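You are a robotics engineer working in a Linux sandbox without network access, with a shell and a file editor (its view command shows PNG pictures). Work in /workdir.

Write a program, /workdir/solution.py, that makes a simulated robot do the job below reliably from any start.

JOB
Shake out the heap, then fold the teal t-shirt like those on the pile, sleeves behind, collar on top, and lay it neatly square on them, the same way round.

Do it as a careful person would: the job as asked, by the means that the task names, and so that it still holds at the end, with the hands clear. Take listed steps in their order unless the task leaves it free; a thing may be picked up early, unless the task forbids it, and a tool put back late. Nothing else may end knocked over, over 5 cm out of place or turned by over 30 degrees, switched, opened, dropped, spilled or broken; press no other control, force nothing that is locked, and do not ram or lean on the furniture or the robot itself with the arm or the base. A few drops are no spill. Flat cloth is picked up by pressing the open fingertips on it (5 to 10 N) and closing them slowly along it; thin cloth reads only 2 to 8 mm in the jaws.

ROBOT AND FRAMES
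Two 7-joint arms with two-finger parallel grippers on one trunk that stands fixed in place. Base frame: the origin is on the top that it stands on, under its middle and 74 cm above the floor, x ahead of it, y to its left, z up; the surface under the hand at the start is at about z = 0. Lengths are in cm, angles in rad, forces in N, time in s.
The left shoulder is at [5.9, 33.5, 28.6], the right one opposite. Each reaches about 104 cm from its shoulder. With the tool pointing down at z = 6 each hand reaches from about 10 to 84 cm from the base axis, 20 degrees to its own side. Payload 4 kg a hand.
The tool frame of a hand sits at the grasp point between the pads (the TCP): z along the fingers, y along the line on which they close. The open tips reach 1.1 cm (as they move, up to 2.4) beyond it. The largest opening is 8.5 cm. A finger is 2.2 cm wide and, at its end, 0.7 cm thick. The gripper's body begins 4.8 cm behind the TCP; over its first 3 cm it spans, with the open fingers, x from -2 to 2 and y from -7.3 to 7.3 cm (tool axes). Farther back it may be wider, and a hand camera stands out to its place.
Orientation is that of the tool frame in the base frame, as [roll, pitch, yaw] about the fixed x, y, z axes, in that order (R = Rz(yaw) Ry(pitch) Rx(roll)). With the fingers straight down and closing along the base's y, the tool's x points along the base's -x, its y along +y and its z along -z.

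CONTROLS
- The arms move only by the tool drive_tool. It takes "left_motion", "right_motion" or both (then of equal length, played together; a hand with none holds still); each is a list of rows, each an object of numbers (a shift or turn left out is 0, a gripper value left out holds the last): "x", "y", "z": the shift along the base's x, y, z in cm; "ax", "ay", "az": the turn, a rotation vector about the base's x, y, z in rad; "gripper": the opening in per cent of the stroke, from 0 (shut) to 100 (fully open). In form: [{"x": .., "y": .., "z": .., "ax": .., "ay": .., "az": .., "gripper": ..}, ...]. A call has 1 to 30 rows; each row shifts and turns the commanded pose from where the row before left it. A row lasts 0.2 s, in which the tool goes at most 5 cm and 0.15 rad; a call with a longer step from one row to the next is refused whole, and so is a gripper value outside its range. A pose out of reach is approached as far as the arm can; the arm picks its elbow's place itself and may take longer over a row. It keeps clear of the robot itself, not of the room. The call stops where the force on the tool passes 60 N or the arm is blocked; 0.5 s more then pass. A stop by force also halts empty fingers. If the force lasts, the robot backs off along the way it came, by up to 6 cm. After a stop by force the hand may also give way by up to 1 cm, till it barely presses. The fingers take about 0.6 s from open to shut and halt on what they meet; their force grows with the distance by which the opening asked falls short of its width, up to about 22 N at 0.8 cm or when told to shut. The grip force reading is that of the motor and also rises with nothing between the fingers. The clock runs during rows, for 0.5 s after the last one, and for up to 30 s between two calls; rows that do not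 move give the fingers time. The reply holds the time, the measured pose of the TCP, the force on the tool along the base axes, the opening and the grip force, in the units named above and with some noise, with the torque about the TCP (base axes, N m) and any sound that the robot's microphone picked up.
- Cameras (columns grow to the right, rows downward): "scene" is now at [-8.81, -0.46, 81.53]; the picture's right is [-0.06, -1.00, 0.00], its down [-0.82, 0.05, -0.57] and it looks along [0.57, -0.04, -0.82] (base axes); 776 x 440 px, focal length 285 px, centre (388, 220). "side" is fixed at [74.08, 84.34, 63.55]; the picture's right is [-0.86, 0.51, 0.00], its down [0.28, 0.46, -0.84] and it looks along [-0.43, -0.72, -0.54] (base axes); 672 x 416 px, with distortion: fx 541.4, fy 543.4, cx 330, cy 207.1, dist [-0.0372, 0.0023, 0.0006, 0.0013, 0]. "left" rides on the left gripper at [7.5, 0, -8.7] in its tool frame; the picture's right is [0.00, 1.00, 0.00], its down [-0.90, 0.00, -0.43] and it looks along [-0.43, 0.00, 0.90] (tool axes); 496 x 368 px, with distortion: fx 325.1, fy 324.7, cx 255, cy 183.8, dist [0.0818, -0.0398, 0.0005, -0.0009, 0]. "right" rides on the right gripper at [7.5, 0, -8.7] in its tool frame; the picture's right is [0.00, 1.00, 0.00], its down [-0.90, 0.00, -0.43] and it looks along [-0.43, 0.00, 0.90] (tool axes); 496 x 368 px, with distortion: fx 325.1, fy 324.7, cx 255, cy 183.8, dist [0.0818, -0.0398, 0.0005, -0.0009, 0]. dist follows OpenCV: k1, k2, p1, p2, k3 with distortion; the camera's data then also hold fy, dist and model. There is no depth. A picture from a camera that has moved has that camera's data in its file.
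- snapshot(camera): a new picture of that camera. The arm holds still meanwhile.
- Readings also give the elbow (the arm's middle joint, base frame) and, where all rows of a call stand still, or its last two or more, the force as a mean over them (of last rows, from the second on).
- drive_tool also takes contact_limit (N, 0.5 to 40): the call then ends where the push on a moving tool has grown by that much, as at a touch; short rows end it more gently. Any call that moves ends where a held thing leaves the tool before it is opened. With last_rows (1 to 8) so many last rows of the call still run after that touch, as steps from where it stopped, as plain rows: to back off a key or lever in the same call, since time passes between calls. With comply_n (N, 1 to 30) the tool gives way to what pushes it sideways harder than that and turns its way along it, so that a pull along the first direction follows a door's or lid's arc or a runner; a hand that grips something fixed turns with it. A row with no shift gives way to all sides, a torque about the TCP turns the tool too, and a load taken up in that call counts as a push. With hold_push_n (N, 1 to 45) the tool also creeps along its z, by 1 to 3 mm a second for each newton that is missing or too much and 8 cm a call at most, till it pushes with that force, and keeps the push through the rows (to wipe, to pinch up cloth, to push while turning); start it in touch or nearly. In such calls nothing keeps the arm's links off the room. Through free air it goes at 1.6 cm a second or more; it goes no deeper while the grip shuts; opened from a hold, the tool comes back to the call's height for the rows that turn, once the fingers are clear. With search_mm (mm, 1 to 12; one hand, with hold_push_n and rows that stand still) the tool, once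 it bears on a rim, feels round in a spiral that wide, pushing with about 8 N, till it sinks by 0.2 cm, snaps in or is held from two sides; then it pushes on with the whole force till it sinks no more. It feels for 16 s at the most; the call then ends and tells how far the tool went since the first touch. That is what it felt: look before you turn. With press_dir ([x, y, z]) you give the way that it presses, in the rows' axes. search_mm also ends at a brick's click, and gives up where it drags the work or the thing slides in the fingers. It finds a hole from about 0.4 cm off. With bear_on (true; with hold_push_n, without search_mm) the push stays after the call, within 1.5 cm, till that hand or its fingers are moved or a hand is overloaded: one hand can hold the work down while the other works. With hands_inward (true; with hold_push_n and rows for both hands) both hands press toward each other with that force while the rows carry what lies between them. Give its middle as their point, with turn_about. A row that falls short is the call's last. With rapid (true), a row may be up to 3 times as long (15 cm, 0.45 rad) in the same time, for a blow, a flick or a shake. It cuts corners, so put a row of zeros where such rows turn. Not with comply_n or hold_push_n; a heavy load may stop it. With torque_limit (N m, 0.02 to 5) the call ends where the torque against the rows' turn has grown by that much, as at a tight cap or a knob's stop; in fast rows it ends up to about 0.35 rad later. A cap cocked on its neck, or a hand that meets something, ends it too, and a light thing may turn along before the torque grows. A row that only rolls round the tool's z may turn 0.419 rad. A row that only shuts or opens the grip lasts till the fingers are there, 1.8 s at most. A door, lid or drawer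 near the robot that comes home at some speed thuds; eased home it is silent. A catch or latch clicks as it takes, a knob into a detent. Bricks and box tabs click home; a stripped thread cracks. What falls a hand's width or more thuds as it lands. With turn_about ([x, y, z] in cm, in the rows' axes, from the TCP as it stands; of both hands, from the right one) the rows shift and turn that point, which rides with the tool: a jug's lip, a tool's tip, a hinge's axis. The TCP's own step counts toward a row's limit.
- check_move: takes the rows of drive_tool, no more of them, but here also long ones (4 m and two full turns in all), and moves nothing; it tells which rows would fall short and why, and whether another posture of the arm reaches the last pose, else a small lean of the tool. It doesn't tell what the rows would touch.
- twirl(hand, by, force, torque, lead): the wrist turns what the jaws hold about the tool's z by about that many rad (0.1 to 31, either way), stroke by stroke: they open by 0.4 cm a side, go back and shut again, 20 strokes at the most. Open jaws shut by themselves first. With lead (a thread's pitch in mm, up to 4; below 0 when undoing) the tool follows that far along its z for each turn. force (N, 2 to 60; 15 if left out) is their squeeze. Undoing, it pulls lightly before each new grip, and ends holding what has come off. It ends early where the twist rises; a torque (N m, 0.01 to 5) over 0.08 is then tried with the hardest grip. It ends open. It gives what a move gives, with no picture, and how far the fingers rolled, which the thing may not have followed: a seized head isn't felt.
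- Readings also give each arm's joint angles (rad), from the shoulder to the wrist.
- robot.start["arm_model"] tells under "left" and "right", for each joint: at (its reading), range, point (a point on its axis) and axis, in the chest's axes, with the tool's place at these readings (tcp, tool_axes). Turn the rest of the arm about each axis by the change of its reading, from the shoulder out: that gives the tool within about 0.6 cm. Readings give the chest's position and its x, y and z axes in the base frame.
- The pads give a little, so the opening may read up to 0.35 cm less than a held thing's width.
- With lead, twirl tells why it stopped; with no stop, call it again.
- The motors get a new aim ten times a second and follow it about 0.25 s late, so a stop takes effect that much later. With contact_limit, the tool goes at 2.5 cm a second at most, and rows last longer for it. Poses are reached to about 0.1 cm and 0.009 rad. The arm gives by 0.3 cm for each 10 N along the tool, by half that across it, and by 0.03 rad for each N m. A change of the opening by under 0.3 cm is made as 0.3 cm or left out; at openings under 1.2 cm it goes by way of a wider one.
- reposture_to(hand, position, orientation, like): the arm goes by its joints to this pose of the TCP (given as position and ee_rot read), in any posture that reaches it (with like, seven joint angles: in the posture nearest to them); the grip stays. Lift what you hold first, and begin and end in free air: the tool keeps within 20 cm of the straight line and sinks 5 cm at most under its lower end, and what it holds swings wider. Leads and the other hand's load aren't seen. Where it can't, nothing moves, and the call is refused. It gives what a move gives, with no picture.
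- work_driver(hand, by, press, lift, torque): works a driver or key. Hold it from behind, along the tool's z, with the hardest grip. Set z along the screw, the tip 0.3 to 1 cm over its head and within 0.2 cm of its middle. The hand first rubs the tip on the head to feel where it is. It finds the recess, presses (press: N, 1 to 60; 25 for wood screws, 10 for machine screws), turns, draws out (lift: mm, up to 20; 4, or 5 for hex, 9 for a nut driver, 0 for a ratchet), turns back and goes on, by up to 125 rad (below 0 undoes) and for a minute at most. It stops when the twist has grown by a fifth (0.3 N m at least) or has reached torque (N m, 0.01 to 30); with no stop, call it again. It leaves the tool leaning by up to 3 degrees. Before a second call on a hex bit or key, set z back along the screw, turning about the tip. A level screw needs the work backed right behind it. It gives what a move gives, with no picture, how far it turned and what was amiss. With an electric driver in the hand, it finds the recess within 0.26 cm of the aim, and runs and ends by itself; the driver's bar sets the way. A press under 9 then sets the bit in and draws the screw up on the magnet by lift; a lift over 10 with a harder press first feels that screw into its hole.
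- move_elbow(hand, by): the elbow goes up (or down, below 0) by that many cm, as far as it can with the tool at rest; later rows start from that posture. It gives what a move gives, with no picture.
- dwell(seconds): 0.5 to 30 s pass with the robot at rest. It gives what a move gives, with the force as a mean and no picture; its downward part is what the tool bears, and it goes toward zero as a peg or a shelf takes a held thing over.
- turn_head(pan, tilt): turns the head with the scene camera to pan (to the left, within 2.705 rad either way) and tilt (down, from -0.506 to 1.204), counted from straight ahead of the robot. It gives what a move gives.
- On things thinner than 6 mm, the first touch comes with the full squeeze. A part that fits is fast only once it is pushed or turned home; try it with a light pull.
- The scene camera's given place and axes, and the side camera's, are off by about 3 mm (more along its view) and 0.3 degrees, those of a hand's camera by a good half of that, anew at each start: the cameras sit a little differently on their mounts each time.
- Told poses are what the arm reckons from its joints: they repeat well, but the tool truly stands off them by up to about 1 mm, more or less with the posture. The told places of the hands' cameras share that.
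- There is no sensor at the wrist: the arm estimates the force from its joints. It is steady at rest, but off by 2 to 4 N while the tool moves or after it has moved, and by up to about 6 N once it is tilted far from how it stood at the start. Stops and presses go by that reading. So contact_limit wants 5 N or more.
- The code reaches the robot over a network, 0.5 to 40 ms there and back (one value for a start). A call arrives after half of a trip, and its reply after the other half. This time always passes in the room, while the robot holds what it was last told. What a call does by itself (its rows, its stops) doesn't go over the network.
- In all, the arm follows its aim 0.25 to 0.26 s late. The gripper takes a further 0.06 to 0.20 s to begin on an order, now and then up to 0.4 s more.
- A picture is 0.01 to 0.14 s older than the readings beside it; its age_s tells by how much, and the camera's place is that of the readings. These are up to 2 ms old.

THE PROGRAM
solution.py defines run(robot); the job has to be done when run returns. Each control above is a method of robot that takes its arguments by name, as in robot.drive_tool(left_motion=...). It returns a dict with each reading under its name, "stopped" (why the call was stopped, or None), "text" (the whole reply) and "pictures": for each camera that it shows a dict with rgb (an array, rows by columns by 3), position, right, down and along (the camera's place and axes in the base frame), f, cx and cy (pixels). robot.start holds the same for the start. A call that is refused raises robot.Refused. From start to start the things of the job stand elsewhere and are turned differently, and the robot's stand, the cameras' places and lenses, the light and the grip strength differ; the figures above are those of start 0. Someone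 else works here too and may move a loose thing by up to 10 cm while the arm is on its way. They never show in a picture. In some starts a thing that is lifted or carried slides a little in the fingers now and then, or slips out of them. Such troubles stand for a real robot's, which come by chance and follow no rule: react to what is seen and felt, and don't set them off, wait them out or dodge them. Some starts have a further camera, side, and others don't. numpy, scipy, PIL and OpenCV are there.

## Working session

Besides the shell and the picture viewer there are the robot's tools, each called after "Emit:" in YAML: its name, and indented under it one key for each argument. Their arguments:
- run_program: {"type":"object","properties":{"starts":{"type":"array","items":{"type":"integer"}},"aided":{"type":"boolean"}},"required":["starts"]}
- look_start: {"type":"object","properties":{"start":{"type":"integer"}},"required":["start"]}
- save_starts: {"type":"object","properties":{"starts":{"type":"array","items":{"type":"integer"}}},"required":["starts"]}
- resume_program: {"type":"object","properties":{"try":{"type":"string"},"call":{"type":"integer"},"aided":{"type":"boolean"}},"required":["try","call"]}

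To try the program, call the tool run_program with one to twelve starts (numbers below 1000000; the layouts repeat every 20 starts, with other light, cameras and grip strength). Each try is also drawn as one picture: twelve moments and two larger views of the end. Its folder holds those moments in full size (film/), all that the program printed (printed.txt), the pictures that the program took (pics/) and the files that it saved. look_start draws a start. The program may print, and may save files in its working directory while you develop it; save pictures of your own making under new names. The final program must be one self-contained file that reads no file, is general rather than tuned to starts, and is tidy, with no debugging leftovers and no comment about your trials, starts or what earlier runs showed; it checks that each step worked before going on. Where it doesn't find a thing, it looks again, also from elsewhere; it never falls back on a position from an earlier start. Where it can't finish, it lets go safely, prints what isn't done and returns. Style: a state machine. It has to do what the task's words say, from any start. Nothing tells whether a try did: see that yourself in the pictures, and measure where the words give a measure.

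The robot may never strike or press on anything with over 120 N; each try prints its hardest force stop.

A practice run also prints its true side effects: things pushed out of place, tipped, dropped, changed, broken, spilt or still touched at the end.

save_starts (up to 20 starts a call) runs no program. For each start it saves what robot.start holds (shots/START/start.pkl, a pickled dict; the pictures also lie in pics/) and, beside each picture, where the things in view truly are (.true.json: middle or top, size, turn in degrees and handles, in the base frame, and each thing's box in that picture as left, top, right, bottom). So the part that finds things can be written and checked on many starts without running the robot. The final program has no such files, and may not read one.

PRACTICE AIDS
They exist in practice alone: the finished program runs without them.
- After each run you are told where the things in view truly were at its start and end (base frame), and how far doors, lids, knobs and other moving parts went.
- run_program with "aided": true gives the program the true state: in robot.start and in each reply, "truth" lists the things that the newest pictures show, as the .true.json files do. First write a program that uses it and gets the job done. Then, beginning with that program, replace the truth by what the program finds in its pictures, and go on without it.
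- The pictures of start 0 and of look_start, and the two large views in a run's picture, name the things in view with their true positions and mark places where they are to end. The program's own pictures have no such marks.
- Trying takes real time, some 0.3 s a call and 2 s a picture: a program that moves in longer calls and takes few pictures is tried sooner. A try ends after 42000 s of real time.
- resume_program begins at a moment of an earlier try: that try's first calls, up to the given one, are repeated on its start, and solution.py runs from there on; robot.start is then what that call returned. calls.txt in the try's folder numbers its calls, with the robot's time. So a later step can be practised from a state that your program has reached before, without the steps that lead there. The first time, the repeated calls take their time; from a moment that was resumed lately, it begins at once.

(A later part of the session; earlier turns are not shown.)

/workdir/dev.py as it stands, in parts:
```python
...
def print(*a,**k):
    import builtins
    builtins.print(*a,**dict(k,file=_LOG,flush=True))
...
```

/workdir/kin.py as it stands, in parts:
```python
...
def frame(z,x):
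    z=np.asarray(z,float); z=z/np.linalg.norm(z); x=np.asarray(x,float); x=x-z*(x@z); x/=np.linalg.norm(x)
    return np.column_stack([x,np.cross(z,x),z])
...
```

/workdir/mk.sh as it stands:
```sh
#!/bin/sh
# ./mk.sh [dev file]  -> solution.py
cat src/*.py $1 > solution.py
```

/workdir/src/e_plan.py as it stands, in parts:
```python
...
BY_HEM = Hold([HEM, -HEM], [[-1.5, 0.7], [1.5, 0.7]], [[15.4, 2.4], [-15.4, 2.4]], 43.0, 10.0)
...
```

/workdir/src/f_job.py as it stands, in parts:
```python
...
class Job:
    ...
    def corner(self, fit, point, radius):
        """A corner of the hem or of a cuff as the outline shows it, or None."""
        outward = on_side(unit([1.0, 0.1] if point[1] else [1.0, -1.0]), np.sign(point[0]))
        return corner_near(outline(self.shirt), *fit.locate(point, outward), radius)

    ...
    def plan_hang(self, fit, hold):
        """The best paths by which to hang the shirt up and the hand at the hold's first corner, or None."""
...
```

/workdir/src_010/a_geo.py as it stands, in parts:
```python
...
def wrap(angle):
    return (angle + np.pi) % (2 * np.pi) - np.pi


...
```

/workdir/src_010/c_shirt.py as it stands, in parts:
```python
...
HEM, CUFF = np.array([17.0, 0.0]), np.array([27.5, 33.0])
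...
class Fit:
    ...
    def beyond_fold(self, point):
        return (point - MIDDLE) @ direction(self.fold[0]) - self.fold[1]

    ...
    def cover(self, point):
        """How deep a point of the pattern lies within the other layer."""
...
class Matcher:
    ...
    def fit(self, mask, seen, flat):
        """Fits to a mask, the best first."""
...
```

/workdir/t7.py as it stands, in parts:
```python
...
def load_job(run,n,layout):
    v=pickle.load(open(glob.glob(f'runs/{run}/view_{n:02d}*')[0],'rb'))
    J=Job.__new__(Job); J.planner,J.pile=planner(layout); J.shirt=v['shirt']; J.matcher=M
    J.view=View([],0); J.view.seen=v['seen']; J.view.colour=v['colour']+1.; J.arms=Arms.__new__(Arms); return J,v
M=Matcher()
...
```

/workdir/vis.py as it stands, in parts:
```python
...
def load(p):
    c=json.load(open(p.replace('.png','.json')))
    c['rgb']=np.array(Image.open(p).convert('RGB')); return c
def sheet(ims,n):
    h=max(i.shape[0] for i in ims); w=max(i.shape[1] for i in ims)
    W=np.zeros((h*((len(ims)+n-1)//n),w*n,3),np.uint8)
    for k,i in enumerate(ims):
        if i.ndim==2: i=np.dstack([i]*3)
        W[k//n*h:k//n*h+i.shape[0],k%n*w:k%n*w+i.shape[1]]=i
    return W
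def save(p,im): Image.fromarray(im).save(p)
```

```bash
cd /workdir
grep -v snap runs/010_start17/log.txt | grep -v TEXT | awk '/^STATE/{printf "\n%s: ",$2} /clk/{printf "%s/%s(%s) ",$2,$4,$6} /pile|lay/{printf "[%s] ",$0}' | cut -c1-420; grep -h "  pile" runs/010*/log.txt | cut -c1-60
```

```text
[VARIANT {'smooth': 'pull', 'side_lean': 0.0, 'half_lean': 0.0, 'pile_lean': 0.8, 'relax': 2.5, 'press': 6.0}] 
survey: 5s/1.4(0) 17s/4.9(12) 39s/8.9(0) 64s/12.4(10) 75s/14.1(2) [  pile [26.9, 43.0] collar -45.0 [23.0, 20.4] top 3.7 emblem [-2.6, 0.8]] 
inspect: 112s/20.4(9) 
shake: 132s/24.0(10) 143s/26.3(7) 
let_go: 148s/27.4(1) 
inspect: 160s/30.1(7) 
shake: 250s/34.2(12) 769s/40.7(7) 1094s/45.9(15) 1315s/49.4(13) 1425s/51.5(5) 
inspect: 1430s/53.0(4) 
stretch: 1471s/56.5(12) 1903s/62.8(7) 2069s/65.3(8) 2253s/68.3(16) 2338s/69.9(5) [  lay 0.0 [33.0, 13.0] 135.0] 2474s/72.6(10) 2731s/76.0(14) 2856s/78.1(5) 
inspect: 2871s/81.5(9) 
spread: 2950s/86.4(13) 3203s/90.3(7) 3359s/93.4(9) 3455s/96.1(10) 3519s/97.9(5) [  lay -4.3 [41.0, 5.0] 140.0] 3661s/101.0(11) 3897s/105.1(17) 3954s/107.6(5) 
inspect: 3963s/111.0(9) 
smooth: 4003s/115.8(11) 4306s/125.4(7) 4401s/128.3(8) 4494s/131.4(11) 4556s/133.9(5) [  lay -0.9 [39.0, 3.0] 130.0] 4652s/137.1(11) 4800s/141.6(16) 4848s/144.3(5) 
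inspect: 4857s/147.7(8) 
smooth: 4901s/152.6(11) 5178s/160.9(7) 5266s/164.0(9) 5348s/166.8(11) 5419s/169.2(5) [  lay -1.0 [39.0, 3.0] 130.0] 5523s/172.3(11) 5646s/176.3(16) 5689s/179.0(5) 
inspect: 5697s/182.3(8) 
spread: 5740s/186.7(13) 5919s/190.8(7) 6039s/194.1(9) 6098s/196.0(10) 6165s/198.5(5) [  lay -4.0 [41.0, 5.0] 140.0] 6271s/201.5(11) 6420s/205.6(17) 6474s/207.9(5) 
inspect: 6486s/211.5(9) 
smooth: 6532s/216.5(11) 6704s/220.7(7) 
let_go: 6780s/222.4(1) 
inspect: 6813s/225.7(8) 
spread: 6840s/229.8(14) 6977s/233.7(7) 
let_go: 7053s/236.0(1) 
inspect: 7081s/239.2(11) 
spread: 7112s/243.3(14) 7306s/247.4(7) 7480s/251.5(10) 7560s/253.6(10) 7643s/256.1(5) [  lay -0.5 [41.0, 5.0] 130.0] 7780s/259.4(12) 7971s/263.6(17) 8035s/265.8(5) 
inspect: 8048s/269.1(9) 
fold_first_side: 8061s/271.3(6) 8127s/275.6(11) 8635s/287.9(7) 8760s/291.9(17) 8827s/293.8(5) 
fold_second_side: 8841s/296.2(7) 8865s/299.2(11) 8981s/302.6(7) 9066s/306.1(15) 9110s/308.4(5) 
fold_half: 9118s/311.4(5) 9133s/315.0(11) 9290s/323.9(7) 9413s/330.0(24) 9460s/331.9(5) 
stack: 9469s/335.3(9) 9479s/337.9(6) 9517s/342.4(13) 9772s/351.3(7) 9862s/354.6(14) 9953s/358.2(14) 10095s/362.8(20) 10146s/365.5(8) 
check_stack: 10155s/368.8(10) 10164s/372.0(7) 10180s/378.8(0) 
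  pile [29.6, 41.2] collar -47.5 [22.8, 20.3] top 4.2 emblem
  pile [35.4, 36.4] collar -56.0 [22.9, 20.5] top 4.5 emblem
  pile [31.4, 40.2] collar -50.5 [22.6, 20.4] top 4.0 emblem
  pile [29.9, 41.2] collar -52.0 [22.7, 20.4] top 4.2 emblem
  pile [33.1, 36.3] collar -38.5 [22.5, 20.3] top 4.4 emblem
  pile [33.0, 25.6] collar -108.5 [43.4, 32.3] top 3.4 emble
  pile [31.6, 28.6] collar -113.0 [42.7, 30.6] top 4.2 emble
  pile [32.9, 40.5] collar -37.5 [22.8, 20.3] top 4.3 emblem
  pile [26.9, 43.0] collar -45.0 [23.0, 20.4] top 3.7 emblem
  pile [29.0, 40.4] collar -44.0 [22.5, 20.3] top 4.5 emblem
  pile [29.0, 41.2] collar -31.5 [22.8, 20.4] top 4.3 emblem
  pile [29.0, 39.9] collar -53.0 [22.8, 20.6] top 4.0 emblem
  pile [30.9, 39.2] collar -34.0 [22.6, 20.4] top 4.5 emblem
  pile [27.7, 41.0] collar -42.0 [22.9, 20.5] top 4.2 emblem
  pile [30.2, 38.3] collar -48.0 [22.8, 20.4] top 4.2 emblem
```

```bash
cd /workdir && python3 vs.py 010 all smooth,spread 7 0.8
```

```text
54
```

View /workdir/v/a.png

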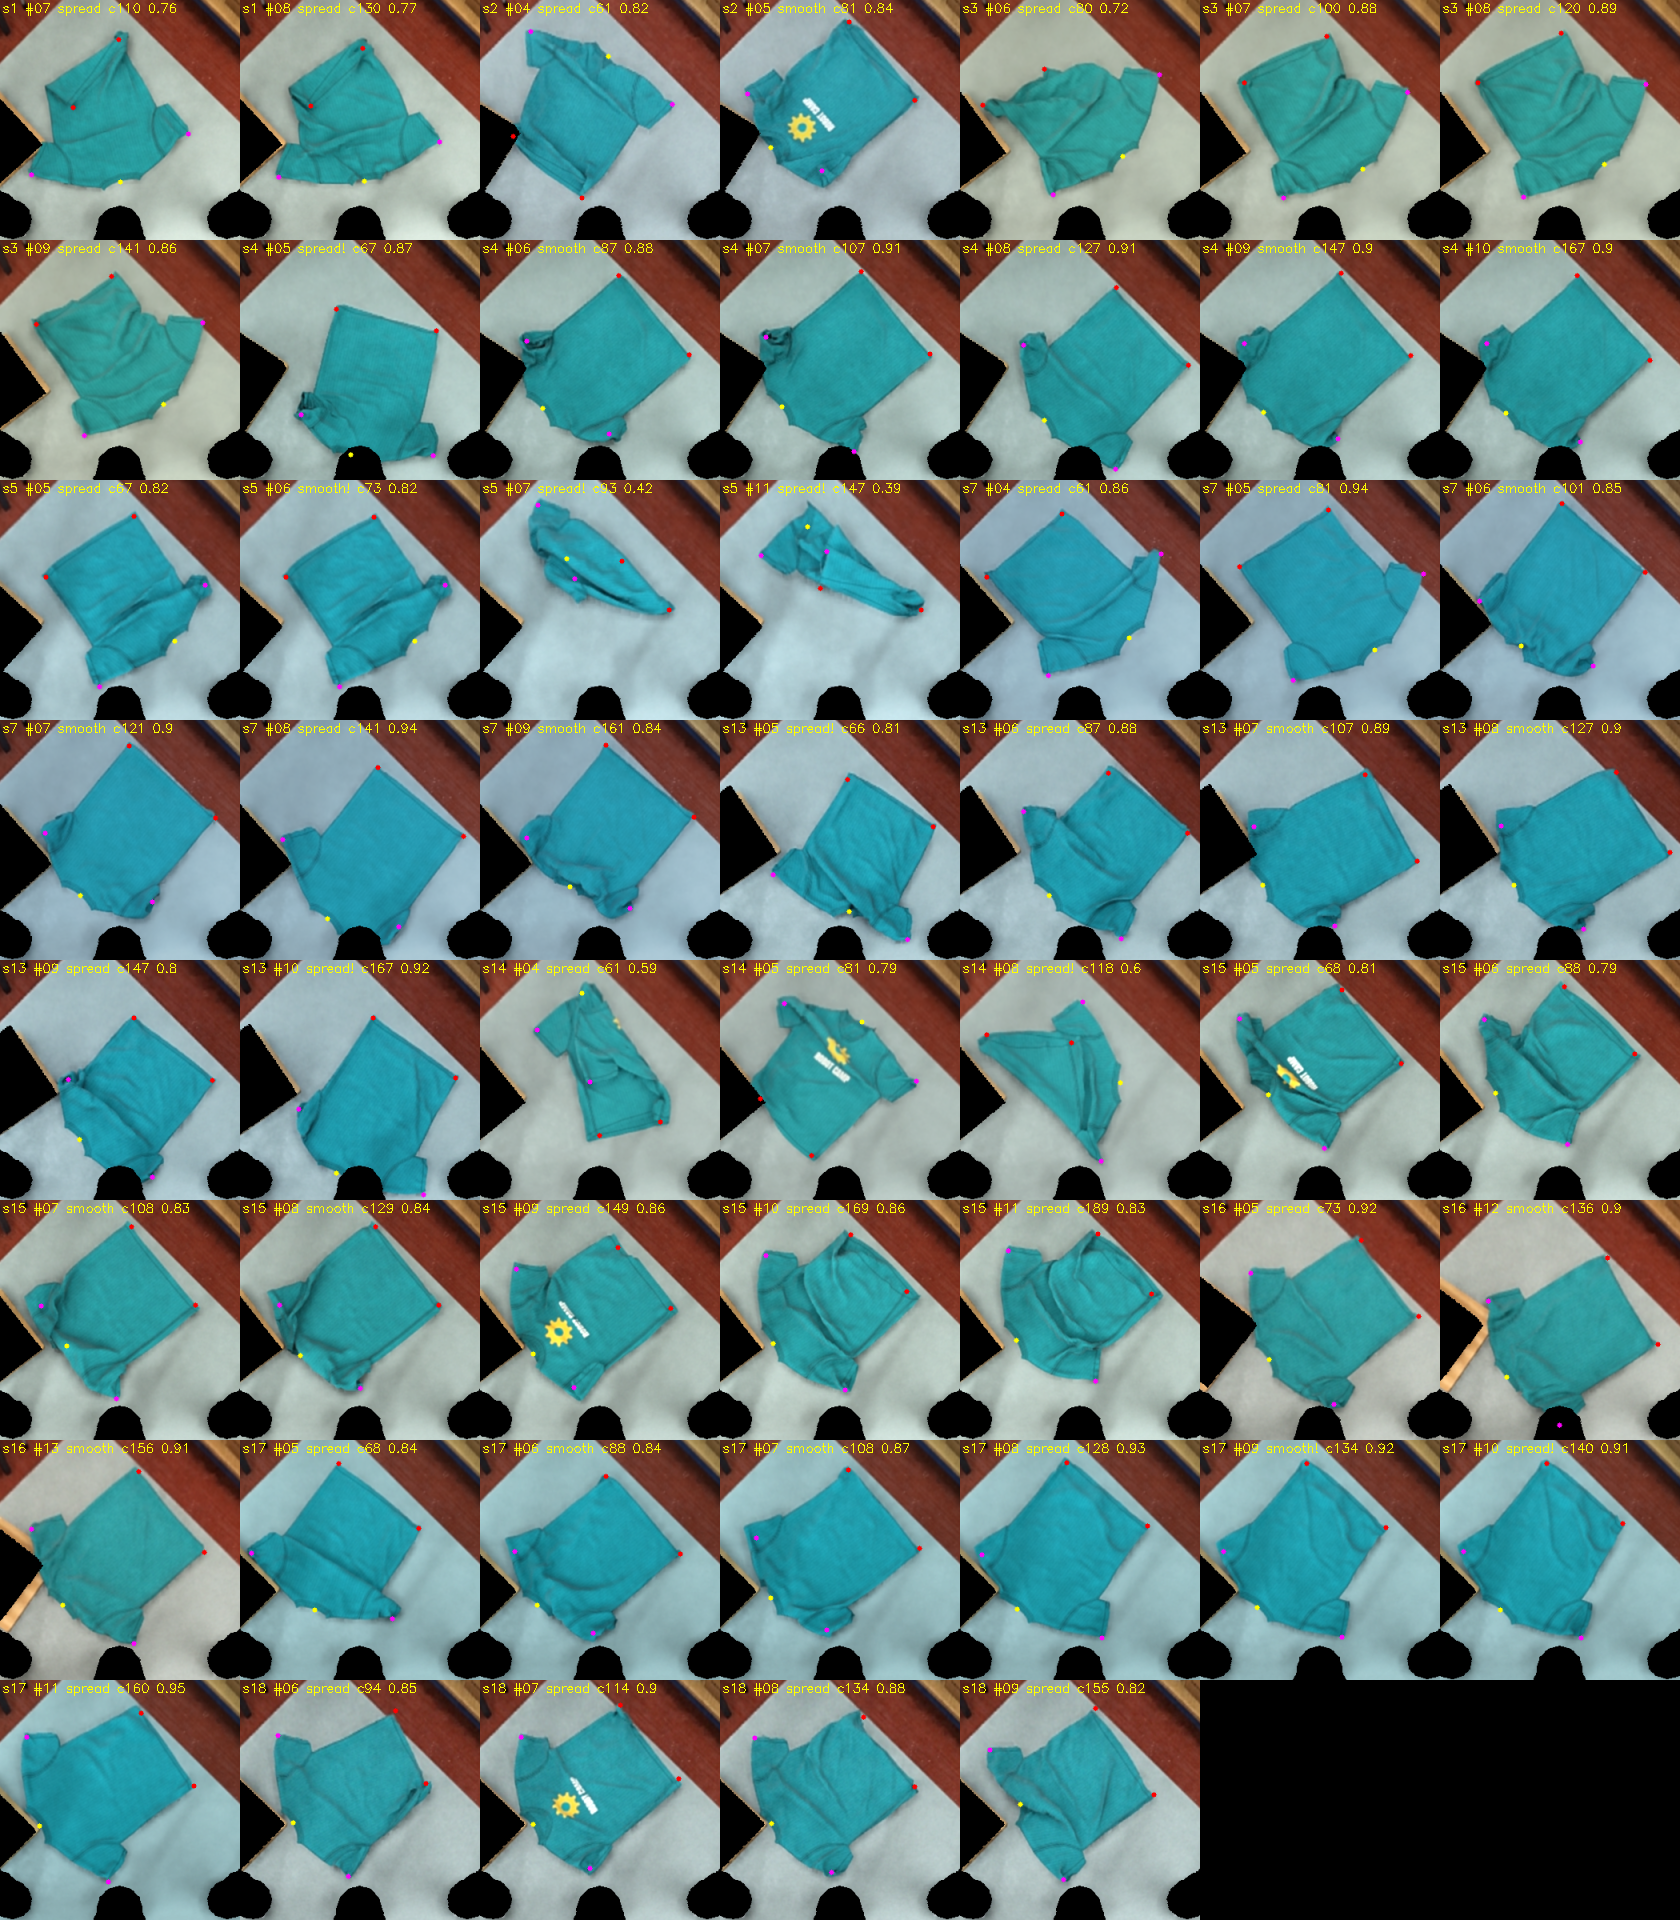

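```bash
cd /workdir && cat hg.py pk.py | head -60; python3 hg.py 010 smooth 4 1.0 4,7,13,16,17 
```

```text
import sys,glob,pickle,re
from vis import *
# hg.py batch state ncols scale [starts]: hanging views (the program's scene picture in that state), flattened on the plane x=44
ims=[]
for d in sorted(glob.glob(f'runs/{sys.argv[1]}_start*'),key=lambda d:int(d.split('start')[1])):
    if len(sys.argv)>5 and d.split('start')[1] not in sys.argv[5].split(','): continue
    st=None
    for l in open(d+'/log.txt'):
        if l.startswith('STATE'): st=l.split()[1]
        m=re.match(r'  (\d+) snap scene',l)
        if m and st==sys.argv[2]:
            a=pickle.load(open(f'{d}/snap_{int(m[1]):03d}_scene.pkl','rb')); c=a['pictures']['scene']; s=float(sys.argv[4])
            Y,Z=np.meshgrid(np.arange(32,-32,-1/s),np.arange(58,-2,-1/s)); u,v=project(c,np.stack([np.full_like(Y,44),Y,Z],-1))
            im=cv2.remap(c['rgb'],u.astype(np.float32),v.astype(np.float32),cv2.INTER_CUBIC); im=np.clip(im*1.5,0,255).astype(np.uint8)
            for k,p in enumerate(a['T']['own_corners']+[a['T']['neck']]): cv2.circle(im,(int((32-p[1])*s),int((58-p[2])*s)),3,[(255,0,0),(255,0,0),(255,0,255),(255,0,255),(255,255,0)][k],-1)
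            cv2.putText(im,f"s{d.split('start')[1]} c{m[1]}",(2,12),0,0.42,(255,255,0),1); ims.append(im)
save('v/a.png',sheet(ims,int(sys.argv[3]))); print(len(ims))
import sys,glob
from vis import *
# pk.py run ncols size n1,n2,.. [x y z]: crops of the numbered pictures round a point
d=sys.argv[1]; P=np.array([float(a) for a in sys.argv[5:8]] or [38,10,10]); R=float(sys.argv[8]) if len(sys.argv)>8 else 32; S=int(sys.argv[3]); ims=[]
for n in sys.argv[4].split(','):
    dd=d
    if ':' in n: dd=d.split('start')[0]+'start'+n.split(':')[0]; n=n.split(':')[1]
    f=glob.glob(f'runs/{dd}/pics/{int(n):03d}_*.png')[0]; c=load(f); u,v=project(c,P); r=c['f']*R/np.linalg.norm(P-c['position'])
    M=np.array([[S/2/r,0,S/2-u*S/2/r],[0,S/2/r,S/2-v*S/2/r]]); im=cv2.warpAffine(c['rgb'],M,(S,S),flags=cv2.INTER_CUBIC)
    cv2.putText(im,'s'+dd.split('start')[1]+' '+f.split('/')[-1][:-4],(2,14),0,0.5,(255,255,0),1); ims.append(im)
save('v/a.png',sheet(ims,int(sys.argv[2])))
13
```

```bash
cd /workdir && python3 - <<'E'
import pickle,glob,re
import numpy as np
# truth corners while hanging by the hem, and after the lay, in hem axes
for d in sorted(glob.glob('runs/010_start*')):
    st=None;prev=None
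    for l in open(d+'/log.txt'):
        if l.startswith('STATE'): prev,st=st,l.split()[1]; first=True
        m=re.match(r'  (\d+) snap scene',l)
        if m and (st=='smooth' or (st=='inspect' and prev=='smooth')):
            T=pickle.load(open(f'{d}/snap_{int(m[1]):03d}_scene.pkl','rb'))['T']; P=np.array(T['own_corners']+[T['neck']])
            o=(P[0]+P[1])/2; u=(P[1]-P[0]); w=np.linalg.norm(u); u/=w; v=P[4]-o; v-=u*(v@u); v/=np.linalg.norm(v); n=np.cross(u,v)
            Q=(P[2:]-o)@np.array([u,v,n]).T
            print(d[9:],m[1],'hang' if st=='smooth' else '  lay',round(w),np.round(Q[:2]).astype(int).tolist(),round(Q[2,1],1))
E
python3 hg.py 010 smooth 5 5.0 4,7,13,16,17
```

```text
start13 97 hang 33 [[16, 39, 5], [-17, 38, 3]] 44.5
start13 107   lay 31 [[20, 33, 0], [-20, 38, 0]] 45.2
start13 117 hang 34 [[16, 39, 4], [-17, 38, 1]] 44.5
start13 127   lay 30 [[20, 36, 1], [-21, 39, -1]] 46.2
start15 98 hang 33 [[17, 41, 0], [-16, 40, 4]] 47.0
start15 108   lay 32 [[23, 38, 0], [-15, 37, 0]] 39.3
start15 118 hang 34 [[17, 40, 0], [-16, 39, 2]] 45.6
start15 129   lay 31 [[20, 36, 1], [-16, 39, -1]] 43.5
start16 121 hang 31 [[20, 39, 2], [-18, 38, 1]] 45.5
start16 136   lay 31 [[22, 39, -1], [-23, 39, -1]] 46.1
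start16 146 hang 33 [[20, 38, 3], [-18, 38, 2]] 44.9
start16 156   lay 33 [[25, 35, 0], [-23, 37, 0]] 44.7
start17 78 hang 33 [[17, 39, 2], [-16, 38, 4]] 45.2
start17 88   lay 34 [[16, 37, 0], [-19, 37, 0]] 43.3
start17 98 hang 34 [[16, 39, 1], [-17, 36, 2]] 44.7
start17 108   lay 33 [[16, 39, 0], [-20, 36, 0]] 44.7
start2 71 hang 32 [[17, 39, 0], [-16, 39, 6]] 46.2
start2 81   lay 32 [[19, 39, 1], [-14, 36, 1]] 43.9
start4 77 hang 33 [[18, 39, 3], [-16, 35, -4]] 44.3
start4 87   lay 33 [[18, 35, 0], [-20, 35, -1]] 45.3
start4 97 hang 34 [[18, 39, 3], [-18, 36, -3]] 44.6
start4 107   lay 34 [[25, 38, -1], [-20, 36, 0]] 46.0
start4 137 hang 34 [[19, 39, 3], [-17, 38, 1]] 45.5
start4 147   lay 34 [[22, 34, 0], [-20, 37, -1]] 46.6
start4 157 hang 36 [[18, 39, 1], [-18, 37, 1]] 45.1
start4 167   lay 35 [[23, 33, 0], [-20, 35, -1]] 44.9
start7 91 hang 35 [[19, 40, 2], [-17, 39, 1]] 45.2
start7 101   lay 34 [[23, 33, 1], [-17, 40, -1]] 42.5
start7 111 hang 37 [[19, 39, 3], [-17, 38, 3]] 44.6
start7 121   lay 35 [[19, 33, 0], [-20, 38, -1]] 45.6
start7 151 hang 37 [[17, 39, 1], [-18, 39, 0]] 45.1
start7 161   lay 36 [[20, 35, 1], [-19, 38, 0]] 41.3
13
```

View /workdir/v/a.png

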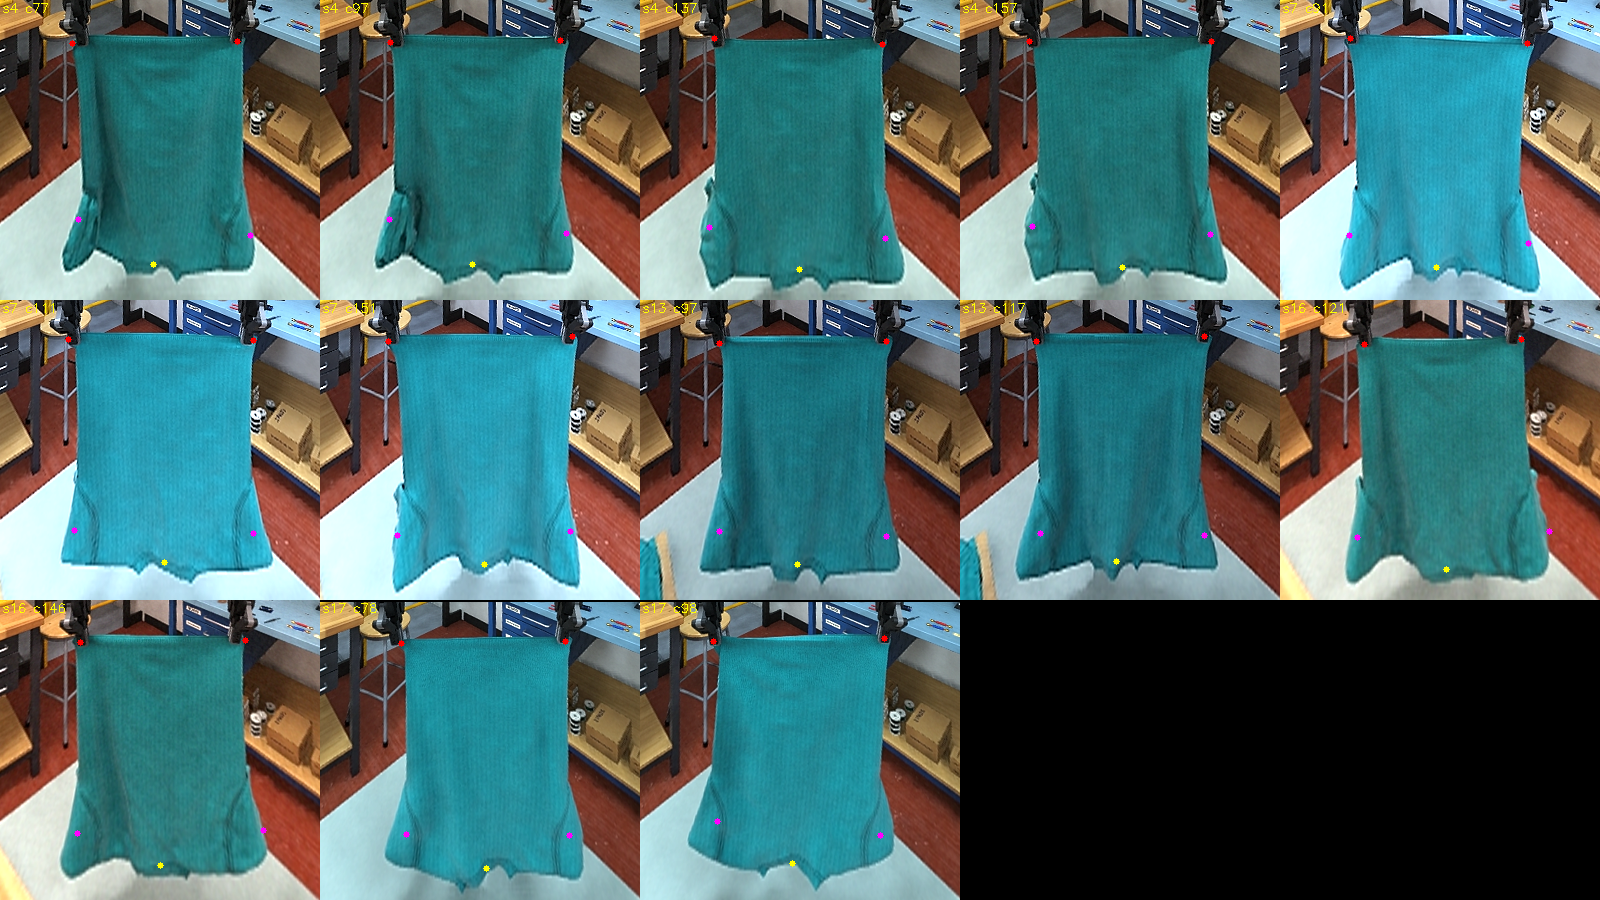

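```bash
cd /workdir && for d in $(ls -d runs/010_start* | sort -V); do echo -n "${d#runs/010_start}: "; grep ^END $d/log.txt | sed 's/END survey//; s/ inspect//g; s/let_go/!/g; s/fold_//g'; done; cat t7.py t3.py t6.py
```

```text
1:  shake shake stretch ! shake stretch spread spread
2:  shake stretch spread smooth shake ! ! shake shake stretch
3:  shake ! shake shake stretch spread spread spread spread
4:  shake ! shake stretch spread ! smooth smooth spread smooth smooth
5:  shake ! shake stretch spread smooth ! spread ! shake ! shake stretch spread !
7:  shake stretch spread spread smooth smooth spread smooth
13:  shake ! shake stretch spread ! spread smooth smooth spread spread !
14:  shake stretch spread spread shake stretch spread !
15:  shake ! shake stretch spread spread smooth smooth spread spread spread
16:  shake shake stretch spread pull ! pull ! pull smooth smooth
17:  shake ! shake stretch spread smooth smooth spread smooth ! spread ! spread first_side second_side half stack check_stack
18:  shake stretch shake stretch spread spread spread spread
from t3 import *
import pickle,glob
def load_job(run,n,layout):
    v=pickle.load(open(glob.glob(f'runs/{run}/view_{n:02d}*')[0],'rb'))
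    J=Job.__new__(Job); J.planner,J.pile=planner(layout); J.shirt=v['shirt']; J.matcher=M
    J.view=View([],0); J.view.seen=v['seen']; J.view.colour=v['colour']+1.; J.arms=Arms.__new__(Arms); return J,v
M=Matcher()
if __name__=='__main__':
    J,v=load_job('mock_3_1',2,3); J.face=1
    flat=M.fit(J.shirt,v['seen'],True)[0]; fit=min([flat]+M.fit(J.shirt,v['seen'],False),key=lambda f:f.cost)
    print(fit.overlap,fit.frame.middle,np.degrees(fit.frame.neck),fit.fold,[ (J.corner(fit,p,6.5),fit.cover(p),fit.beyond_fold(p)) for p in (HEM,-HEM)], v['T']['own_corners'])
    print(J.plan_hang(fit,BY_HEM))
import runpy,json,sys,numpy as np,os,time
os.system('./mk.sh'); globals().update({k:v for k,v in runpy.run_path('solution.py').items() if not k.startswith('__')})
def planner(i):
    T=json.load(open(f'shots/{i}/pics/000_scene.true.json'))['things']
    pile=Pile(np.array(T[1]['centre'][:2]),np.radians(T[1]['yaw']+90),np.array([24.4,21.5]),4.9,None)
    table=np.array([[81,-7],[23,-63],[-65,26],[-7,82.]]) if i==6 else np.array([[83,10],[-5,-78],[-65,-18],[23,70.]])
    return Planner(filled(table),pile),pile
if __name__=='__main__':
  for i in (3,0):
    t=time.time(); P,pile=planner(i); print('start',i,round(time.time()-t,1),'s',len(P.flat_merit),'best flat',P.flat_merit.max().round(1))
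    for first in HANDS:
        for side in (1,-1):
            out=[]
            for hl in (90,-90):
                for hr in (90,-90):
                    now={'left':reaching('left',poses((44,16),56,np.radians(hl))),'right':reaching('right',poses((44,-16),56,np.radians(hr)))}
                    m,paths,b=P.two_hand_lay(P.flats,spreading_tracks(side),P.flat_merit,first,now)
                    out.append(f'{m:5.1f} {np.degrees(P.flats.neck[b]):3.0f} {P.flats.middle[b]}')
            print(first,side,' | '.join(out))
from t3 import *
def parts(paths):
    bodies=[];out={}
    for hand, path in paths.items():
        axes = tool_axes(path); wrist = path[..., :3] - WRIST_TO_TIP * axes[..., 2]; elbow = elbow_for(hand, wrist)
        span = length(wrist - SHOULDER[hand]); fore = np.einsum("...i,...ij->...j", unit(wrist - elbow), axes)
        bend, roll = np.arccos(np.clip(fore[..., 2], -1, 1)), heading_of(fore); body = arm_spheres(hand, path, elbow); bodies.append(body)
        o = np.minimum(length(wrist[..., :2] - SHOULDER[hand][:2]), length(path[..., :2] - SHOULDER[hand][:2]))
        for k,v in dict(near=span-24.6,far=2*(72.5-span),bend=25*(2-bend),out=o-17,roll=15*(2.95-np.abs(np.unwrap(roll))),mast=gap_between(body[..., 4:, :], MAST),own=gap_between(body[..., 15:, :], body[..., :4, :])-1).items(): out[hand[0]+k]=v
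    if len(bodies)==2: out['arms']=gap_between(*bodies)-2
    return {k:np.round(v,1).tolist() for k,v in out.items() if v.min()<1}
if __name__=='__main__':
  for i in (3,0,2,13,5):
    P,pile=planner(i); print(i,pile.middle,round(np.degrees(pile.collar)))
    for l in (0.6,0.8,1.0):
        m,paths=both_hands(stacking_tracks(pile,l),P.first); print('  ',l,round(m,1),parts(paths))
  print({h:p.round(1).tolist() for h,p in paths.items()})
```

```bash
cd /workdir && python3 vs.py 010 all shake,stretch 9 0.62
```

```text
46
```

View /workdir/v/a.png

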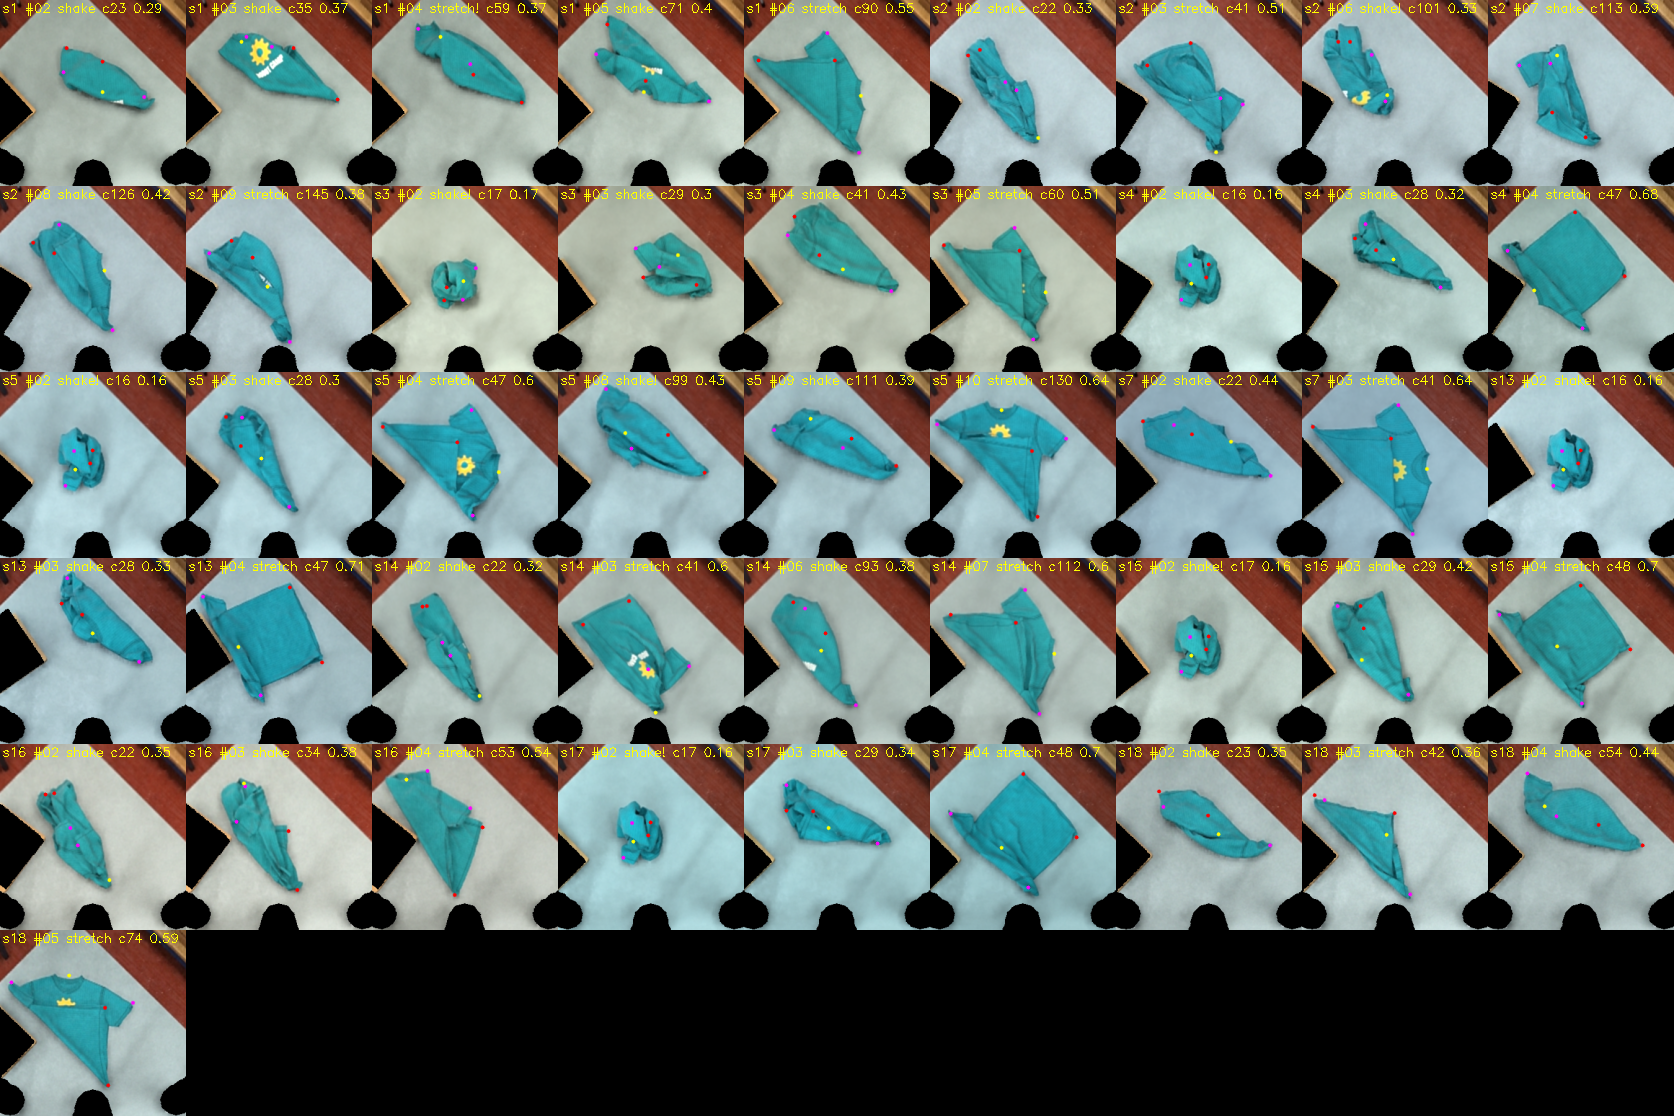

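```bash
cd /workdir && ls runs/010_start17/pics | grep png | tail -32 | tr '\n' ' '; python3 - <<'E'
import glob,pickle
from vis import *
ims=[]
for f in sorted(glob.glob('runs/010_start17/view_*.pkl'))[-4:]:
    v=pickle.load(open(f,'rb')); im=v['colour'].astype(np.float32); im*=min(150/np.median(im[v['shirt']][:,1]),1.8); im=np.clip(im,0,255).astype(np.uint8)
    im=np.ascontiguousarray(im[90:340,190:440][::-1,::-1]); ims.append(cv2.resize(im,None,fx=1.9,fy=1.9,interpolation=cv2.INTER_CUBIC))
save('v/a.png',sheet(ims,4))
E
```

```text
148_scene.png 154_left.png 155_scene.png 159_side.png 160_scene.png 163_side.png 164_scene.png 165_scene.png 167_side.png 168_scene.png 170_side.png 171_scene.png 174_left.png 175_scene.png 177_left.png 182_side.png 183_scene.png 186_right.png 190_side.png 191_scene.png 194_left.png 199_side.png 200_scene.png 203_left.png 205_left.png 210_side.png 211_scene.png 213_side.png 214_scene.png 216_side.png 217_scene.png 220_left.png 
```

View /workdir/v/a.png

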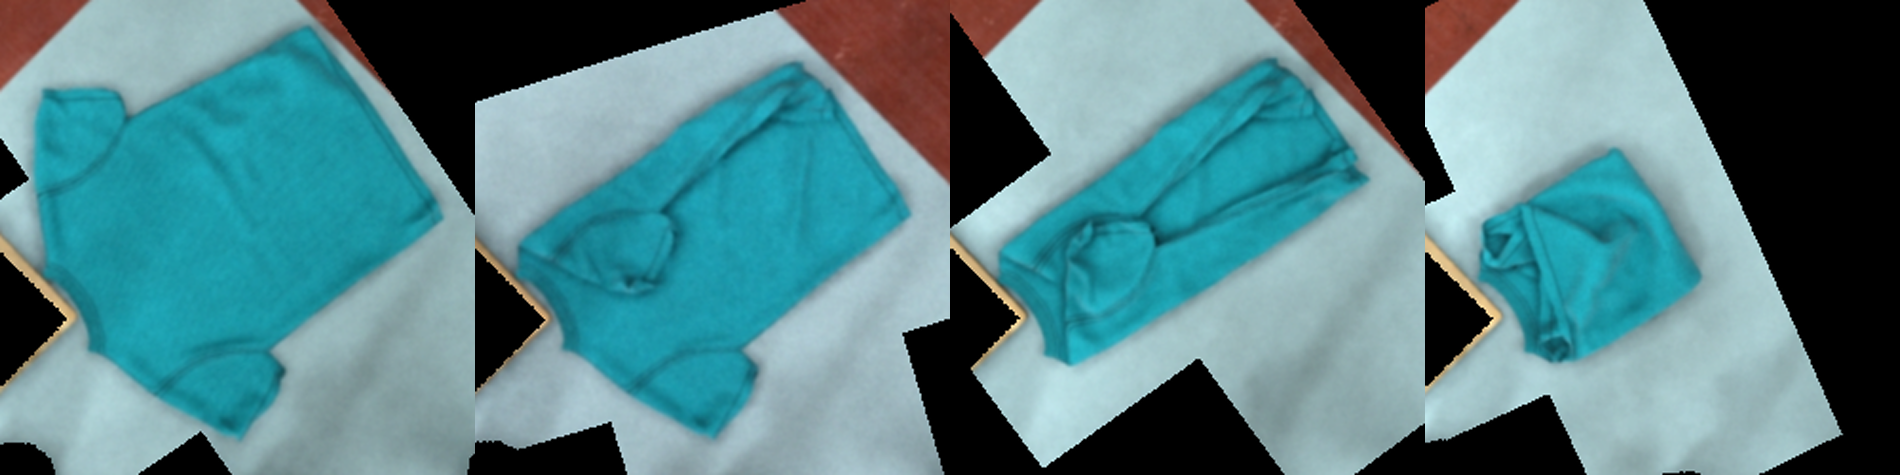

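```bash
cd /workdir && python3 - <<'E'
from vis import *
ims=[cv2.resize(load(f'runs/010_start17/pics/{n}.png')['rgb'],(620,460),interpolation=cv2.INTER_CUBIC) for n in ('194_left','205_left','220_left')]
save('v/b.png',sheet(ims,3))
E
python3 pk.py 010_start17 4 465 199,210,213,216 35 18 10 27 && python3 -c "
from vis import *
a=cv2.imread('v/a.png');b=cv2.imread('v/b.png');cv2.imwrite('v/b.png',np.vstack([b[:,:1860],a[:,:1860]]))"
```

```text
(no output)
```

View /workdir/v/b.png

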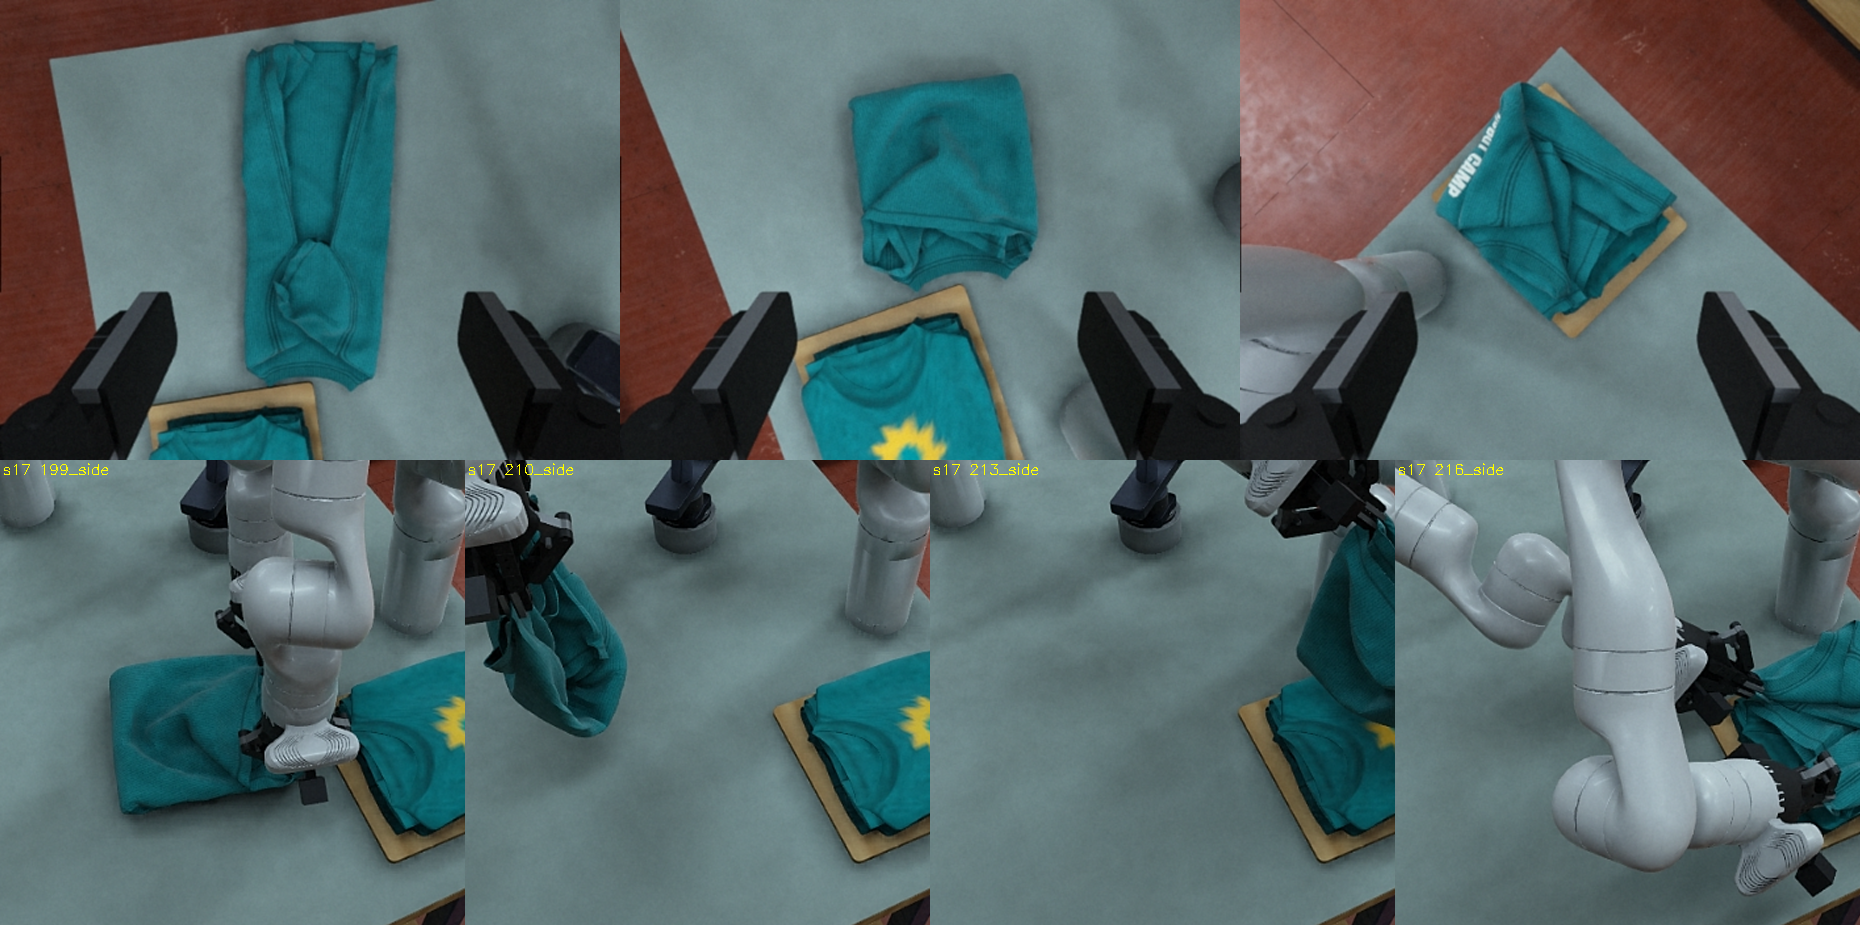

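```bash
cd /workdir
cat > t9.py <<'E'
from t7 import *
for run,n in (('010_start1',7),('010_start3',7),('010_start3',8),('010_start3',9),('010_start15',10),('010_start18',6),('010_start18',8),('010_start7',4),('010_start13',5),('010_start4',4),('010_start13',4),('010_start15',4),('010_start17',4)):
    lay=int(run.split('start')[1]); J,v=load_job(run,n,lay); J.face=1
    flat=M.fit(J.shirt,v['seen'],True)[0]; fit=min([flat]+M.fit(J.shirt,v['seen'],False),key=lambda f:f.cost)
    cs=[J.corner(fit,p,6.5) for p in (HEM,-HEM)]
    print(run[9:],n,'ov',round(flat.overlap,2),round(fit.overlap,2),fit.frame.middle.round(),round(np.degrees(wrap(fit.frame.neck))),[None if c is None else c.round().tolist() for c in cs],[(round(max(fit.cover(p),-99)),round(fit.beyond_fold(p))) for p in (HEM,-HEM)],np.round(np.array(v['T']['own_corners'])[:2,:2]).tolist(),'plan',J.plan_hang(fit,BY_HEM) is not None)
E
python3 t9.py
```

```text
1 7 ov 0.82 0.92 [39.  6.] -161 [None, [64.0, -2.0]] [(6, 11), (0, 0)] [[41.0, 15.0], [63.0, 0.0]] plan False
3 7 ov 0.91 0.93 [39.  0.] -144 [[49.0, 25.0], None] [(-12, -3), (2, 5)] [[49.0, 24.0], [64.0, -2.0]] plan False
3 8 ov 0.91 0.93 [40.  1.] -140 [[49.0, 26.0], None] [(-13, -3), (2, 5)] [[49.0, 26.0], [65.0, -0.0]] plan False
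3 9 ov 0.89 0.92 [40.  1.] -140 [[49.0, 27.0], None] [(-4, -1), (2, 5)] [[49.0, 26.0], [64.0, 3.0]] plan False
15 10 ov 0.89 0.92 [42.  2.] 122 [None, [44.0, -25.0]] [(7, 7), (-20, -10)] [[64.0, -3.0], [46.0, -21.0]] plan False
18 6 ov 0.88 0.94 [39.  2.] 119 [[63.0, -10.0], None] [(-22, -26), (4, 6)] [[65.0, -11.0], [43.0, -21.0]] plan False
18 8 ov 0.93 0.95 [40.  4.] 122 [None, [40.0, -24.0]] [(2, 5), (-11, -2)] [[63.0, -8.0], [42.0, -24.0]] plan False
7 4 ov 0.93 0.94 [40.  1.] -135 [[46.0, 29.0], None] [(-5, -1), (1, 3)] [[45.0, 29.0], [64.0, 6.0]] plan False
13 5 ov 0.87 0.91 [29. -5.] 151 [[58.0, -3.0], [42.0, -30.0]] [(-35, -41), (-33, -37)] [[56.0, -2.0], [42.0, -29.0]] plan True
4 4 ov 0.75 0.91 [38.  8.] 131 [[65.0, 2.0], [40.0, -18.0]] [(-24, -34), (-23, -32)] [[64.0, 2.0], [39.0, -18.0]] plan True
13 4 ov 0.81 0.94 [40. 10.] 114 [[64.0, -5.0], [34.0, -18.0]] [(-25, -35), (-23, -32)] [[63.0, -4.0], [33.0, -18.0]] plan True
15 4 ov 0.74 0.93 [39.  8.] 129 [[65.0, 1.0], [39.0, -20.0]] [(-24, -34), (-24, -33)] [[64.0, 0.0], [38.0, -20.0]] plan True
17 4 ov 0.75 0.92 [36.  4.] 133 [[64.0, -0.0], [38.0, -22.0]] [(-28, -37), (-24, -32)] [[63.0, -0.0], [37.0, -22.0]] plan True
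```

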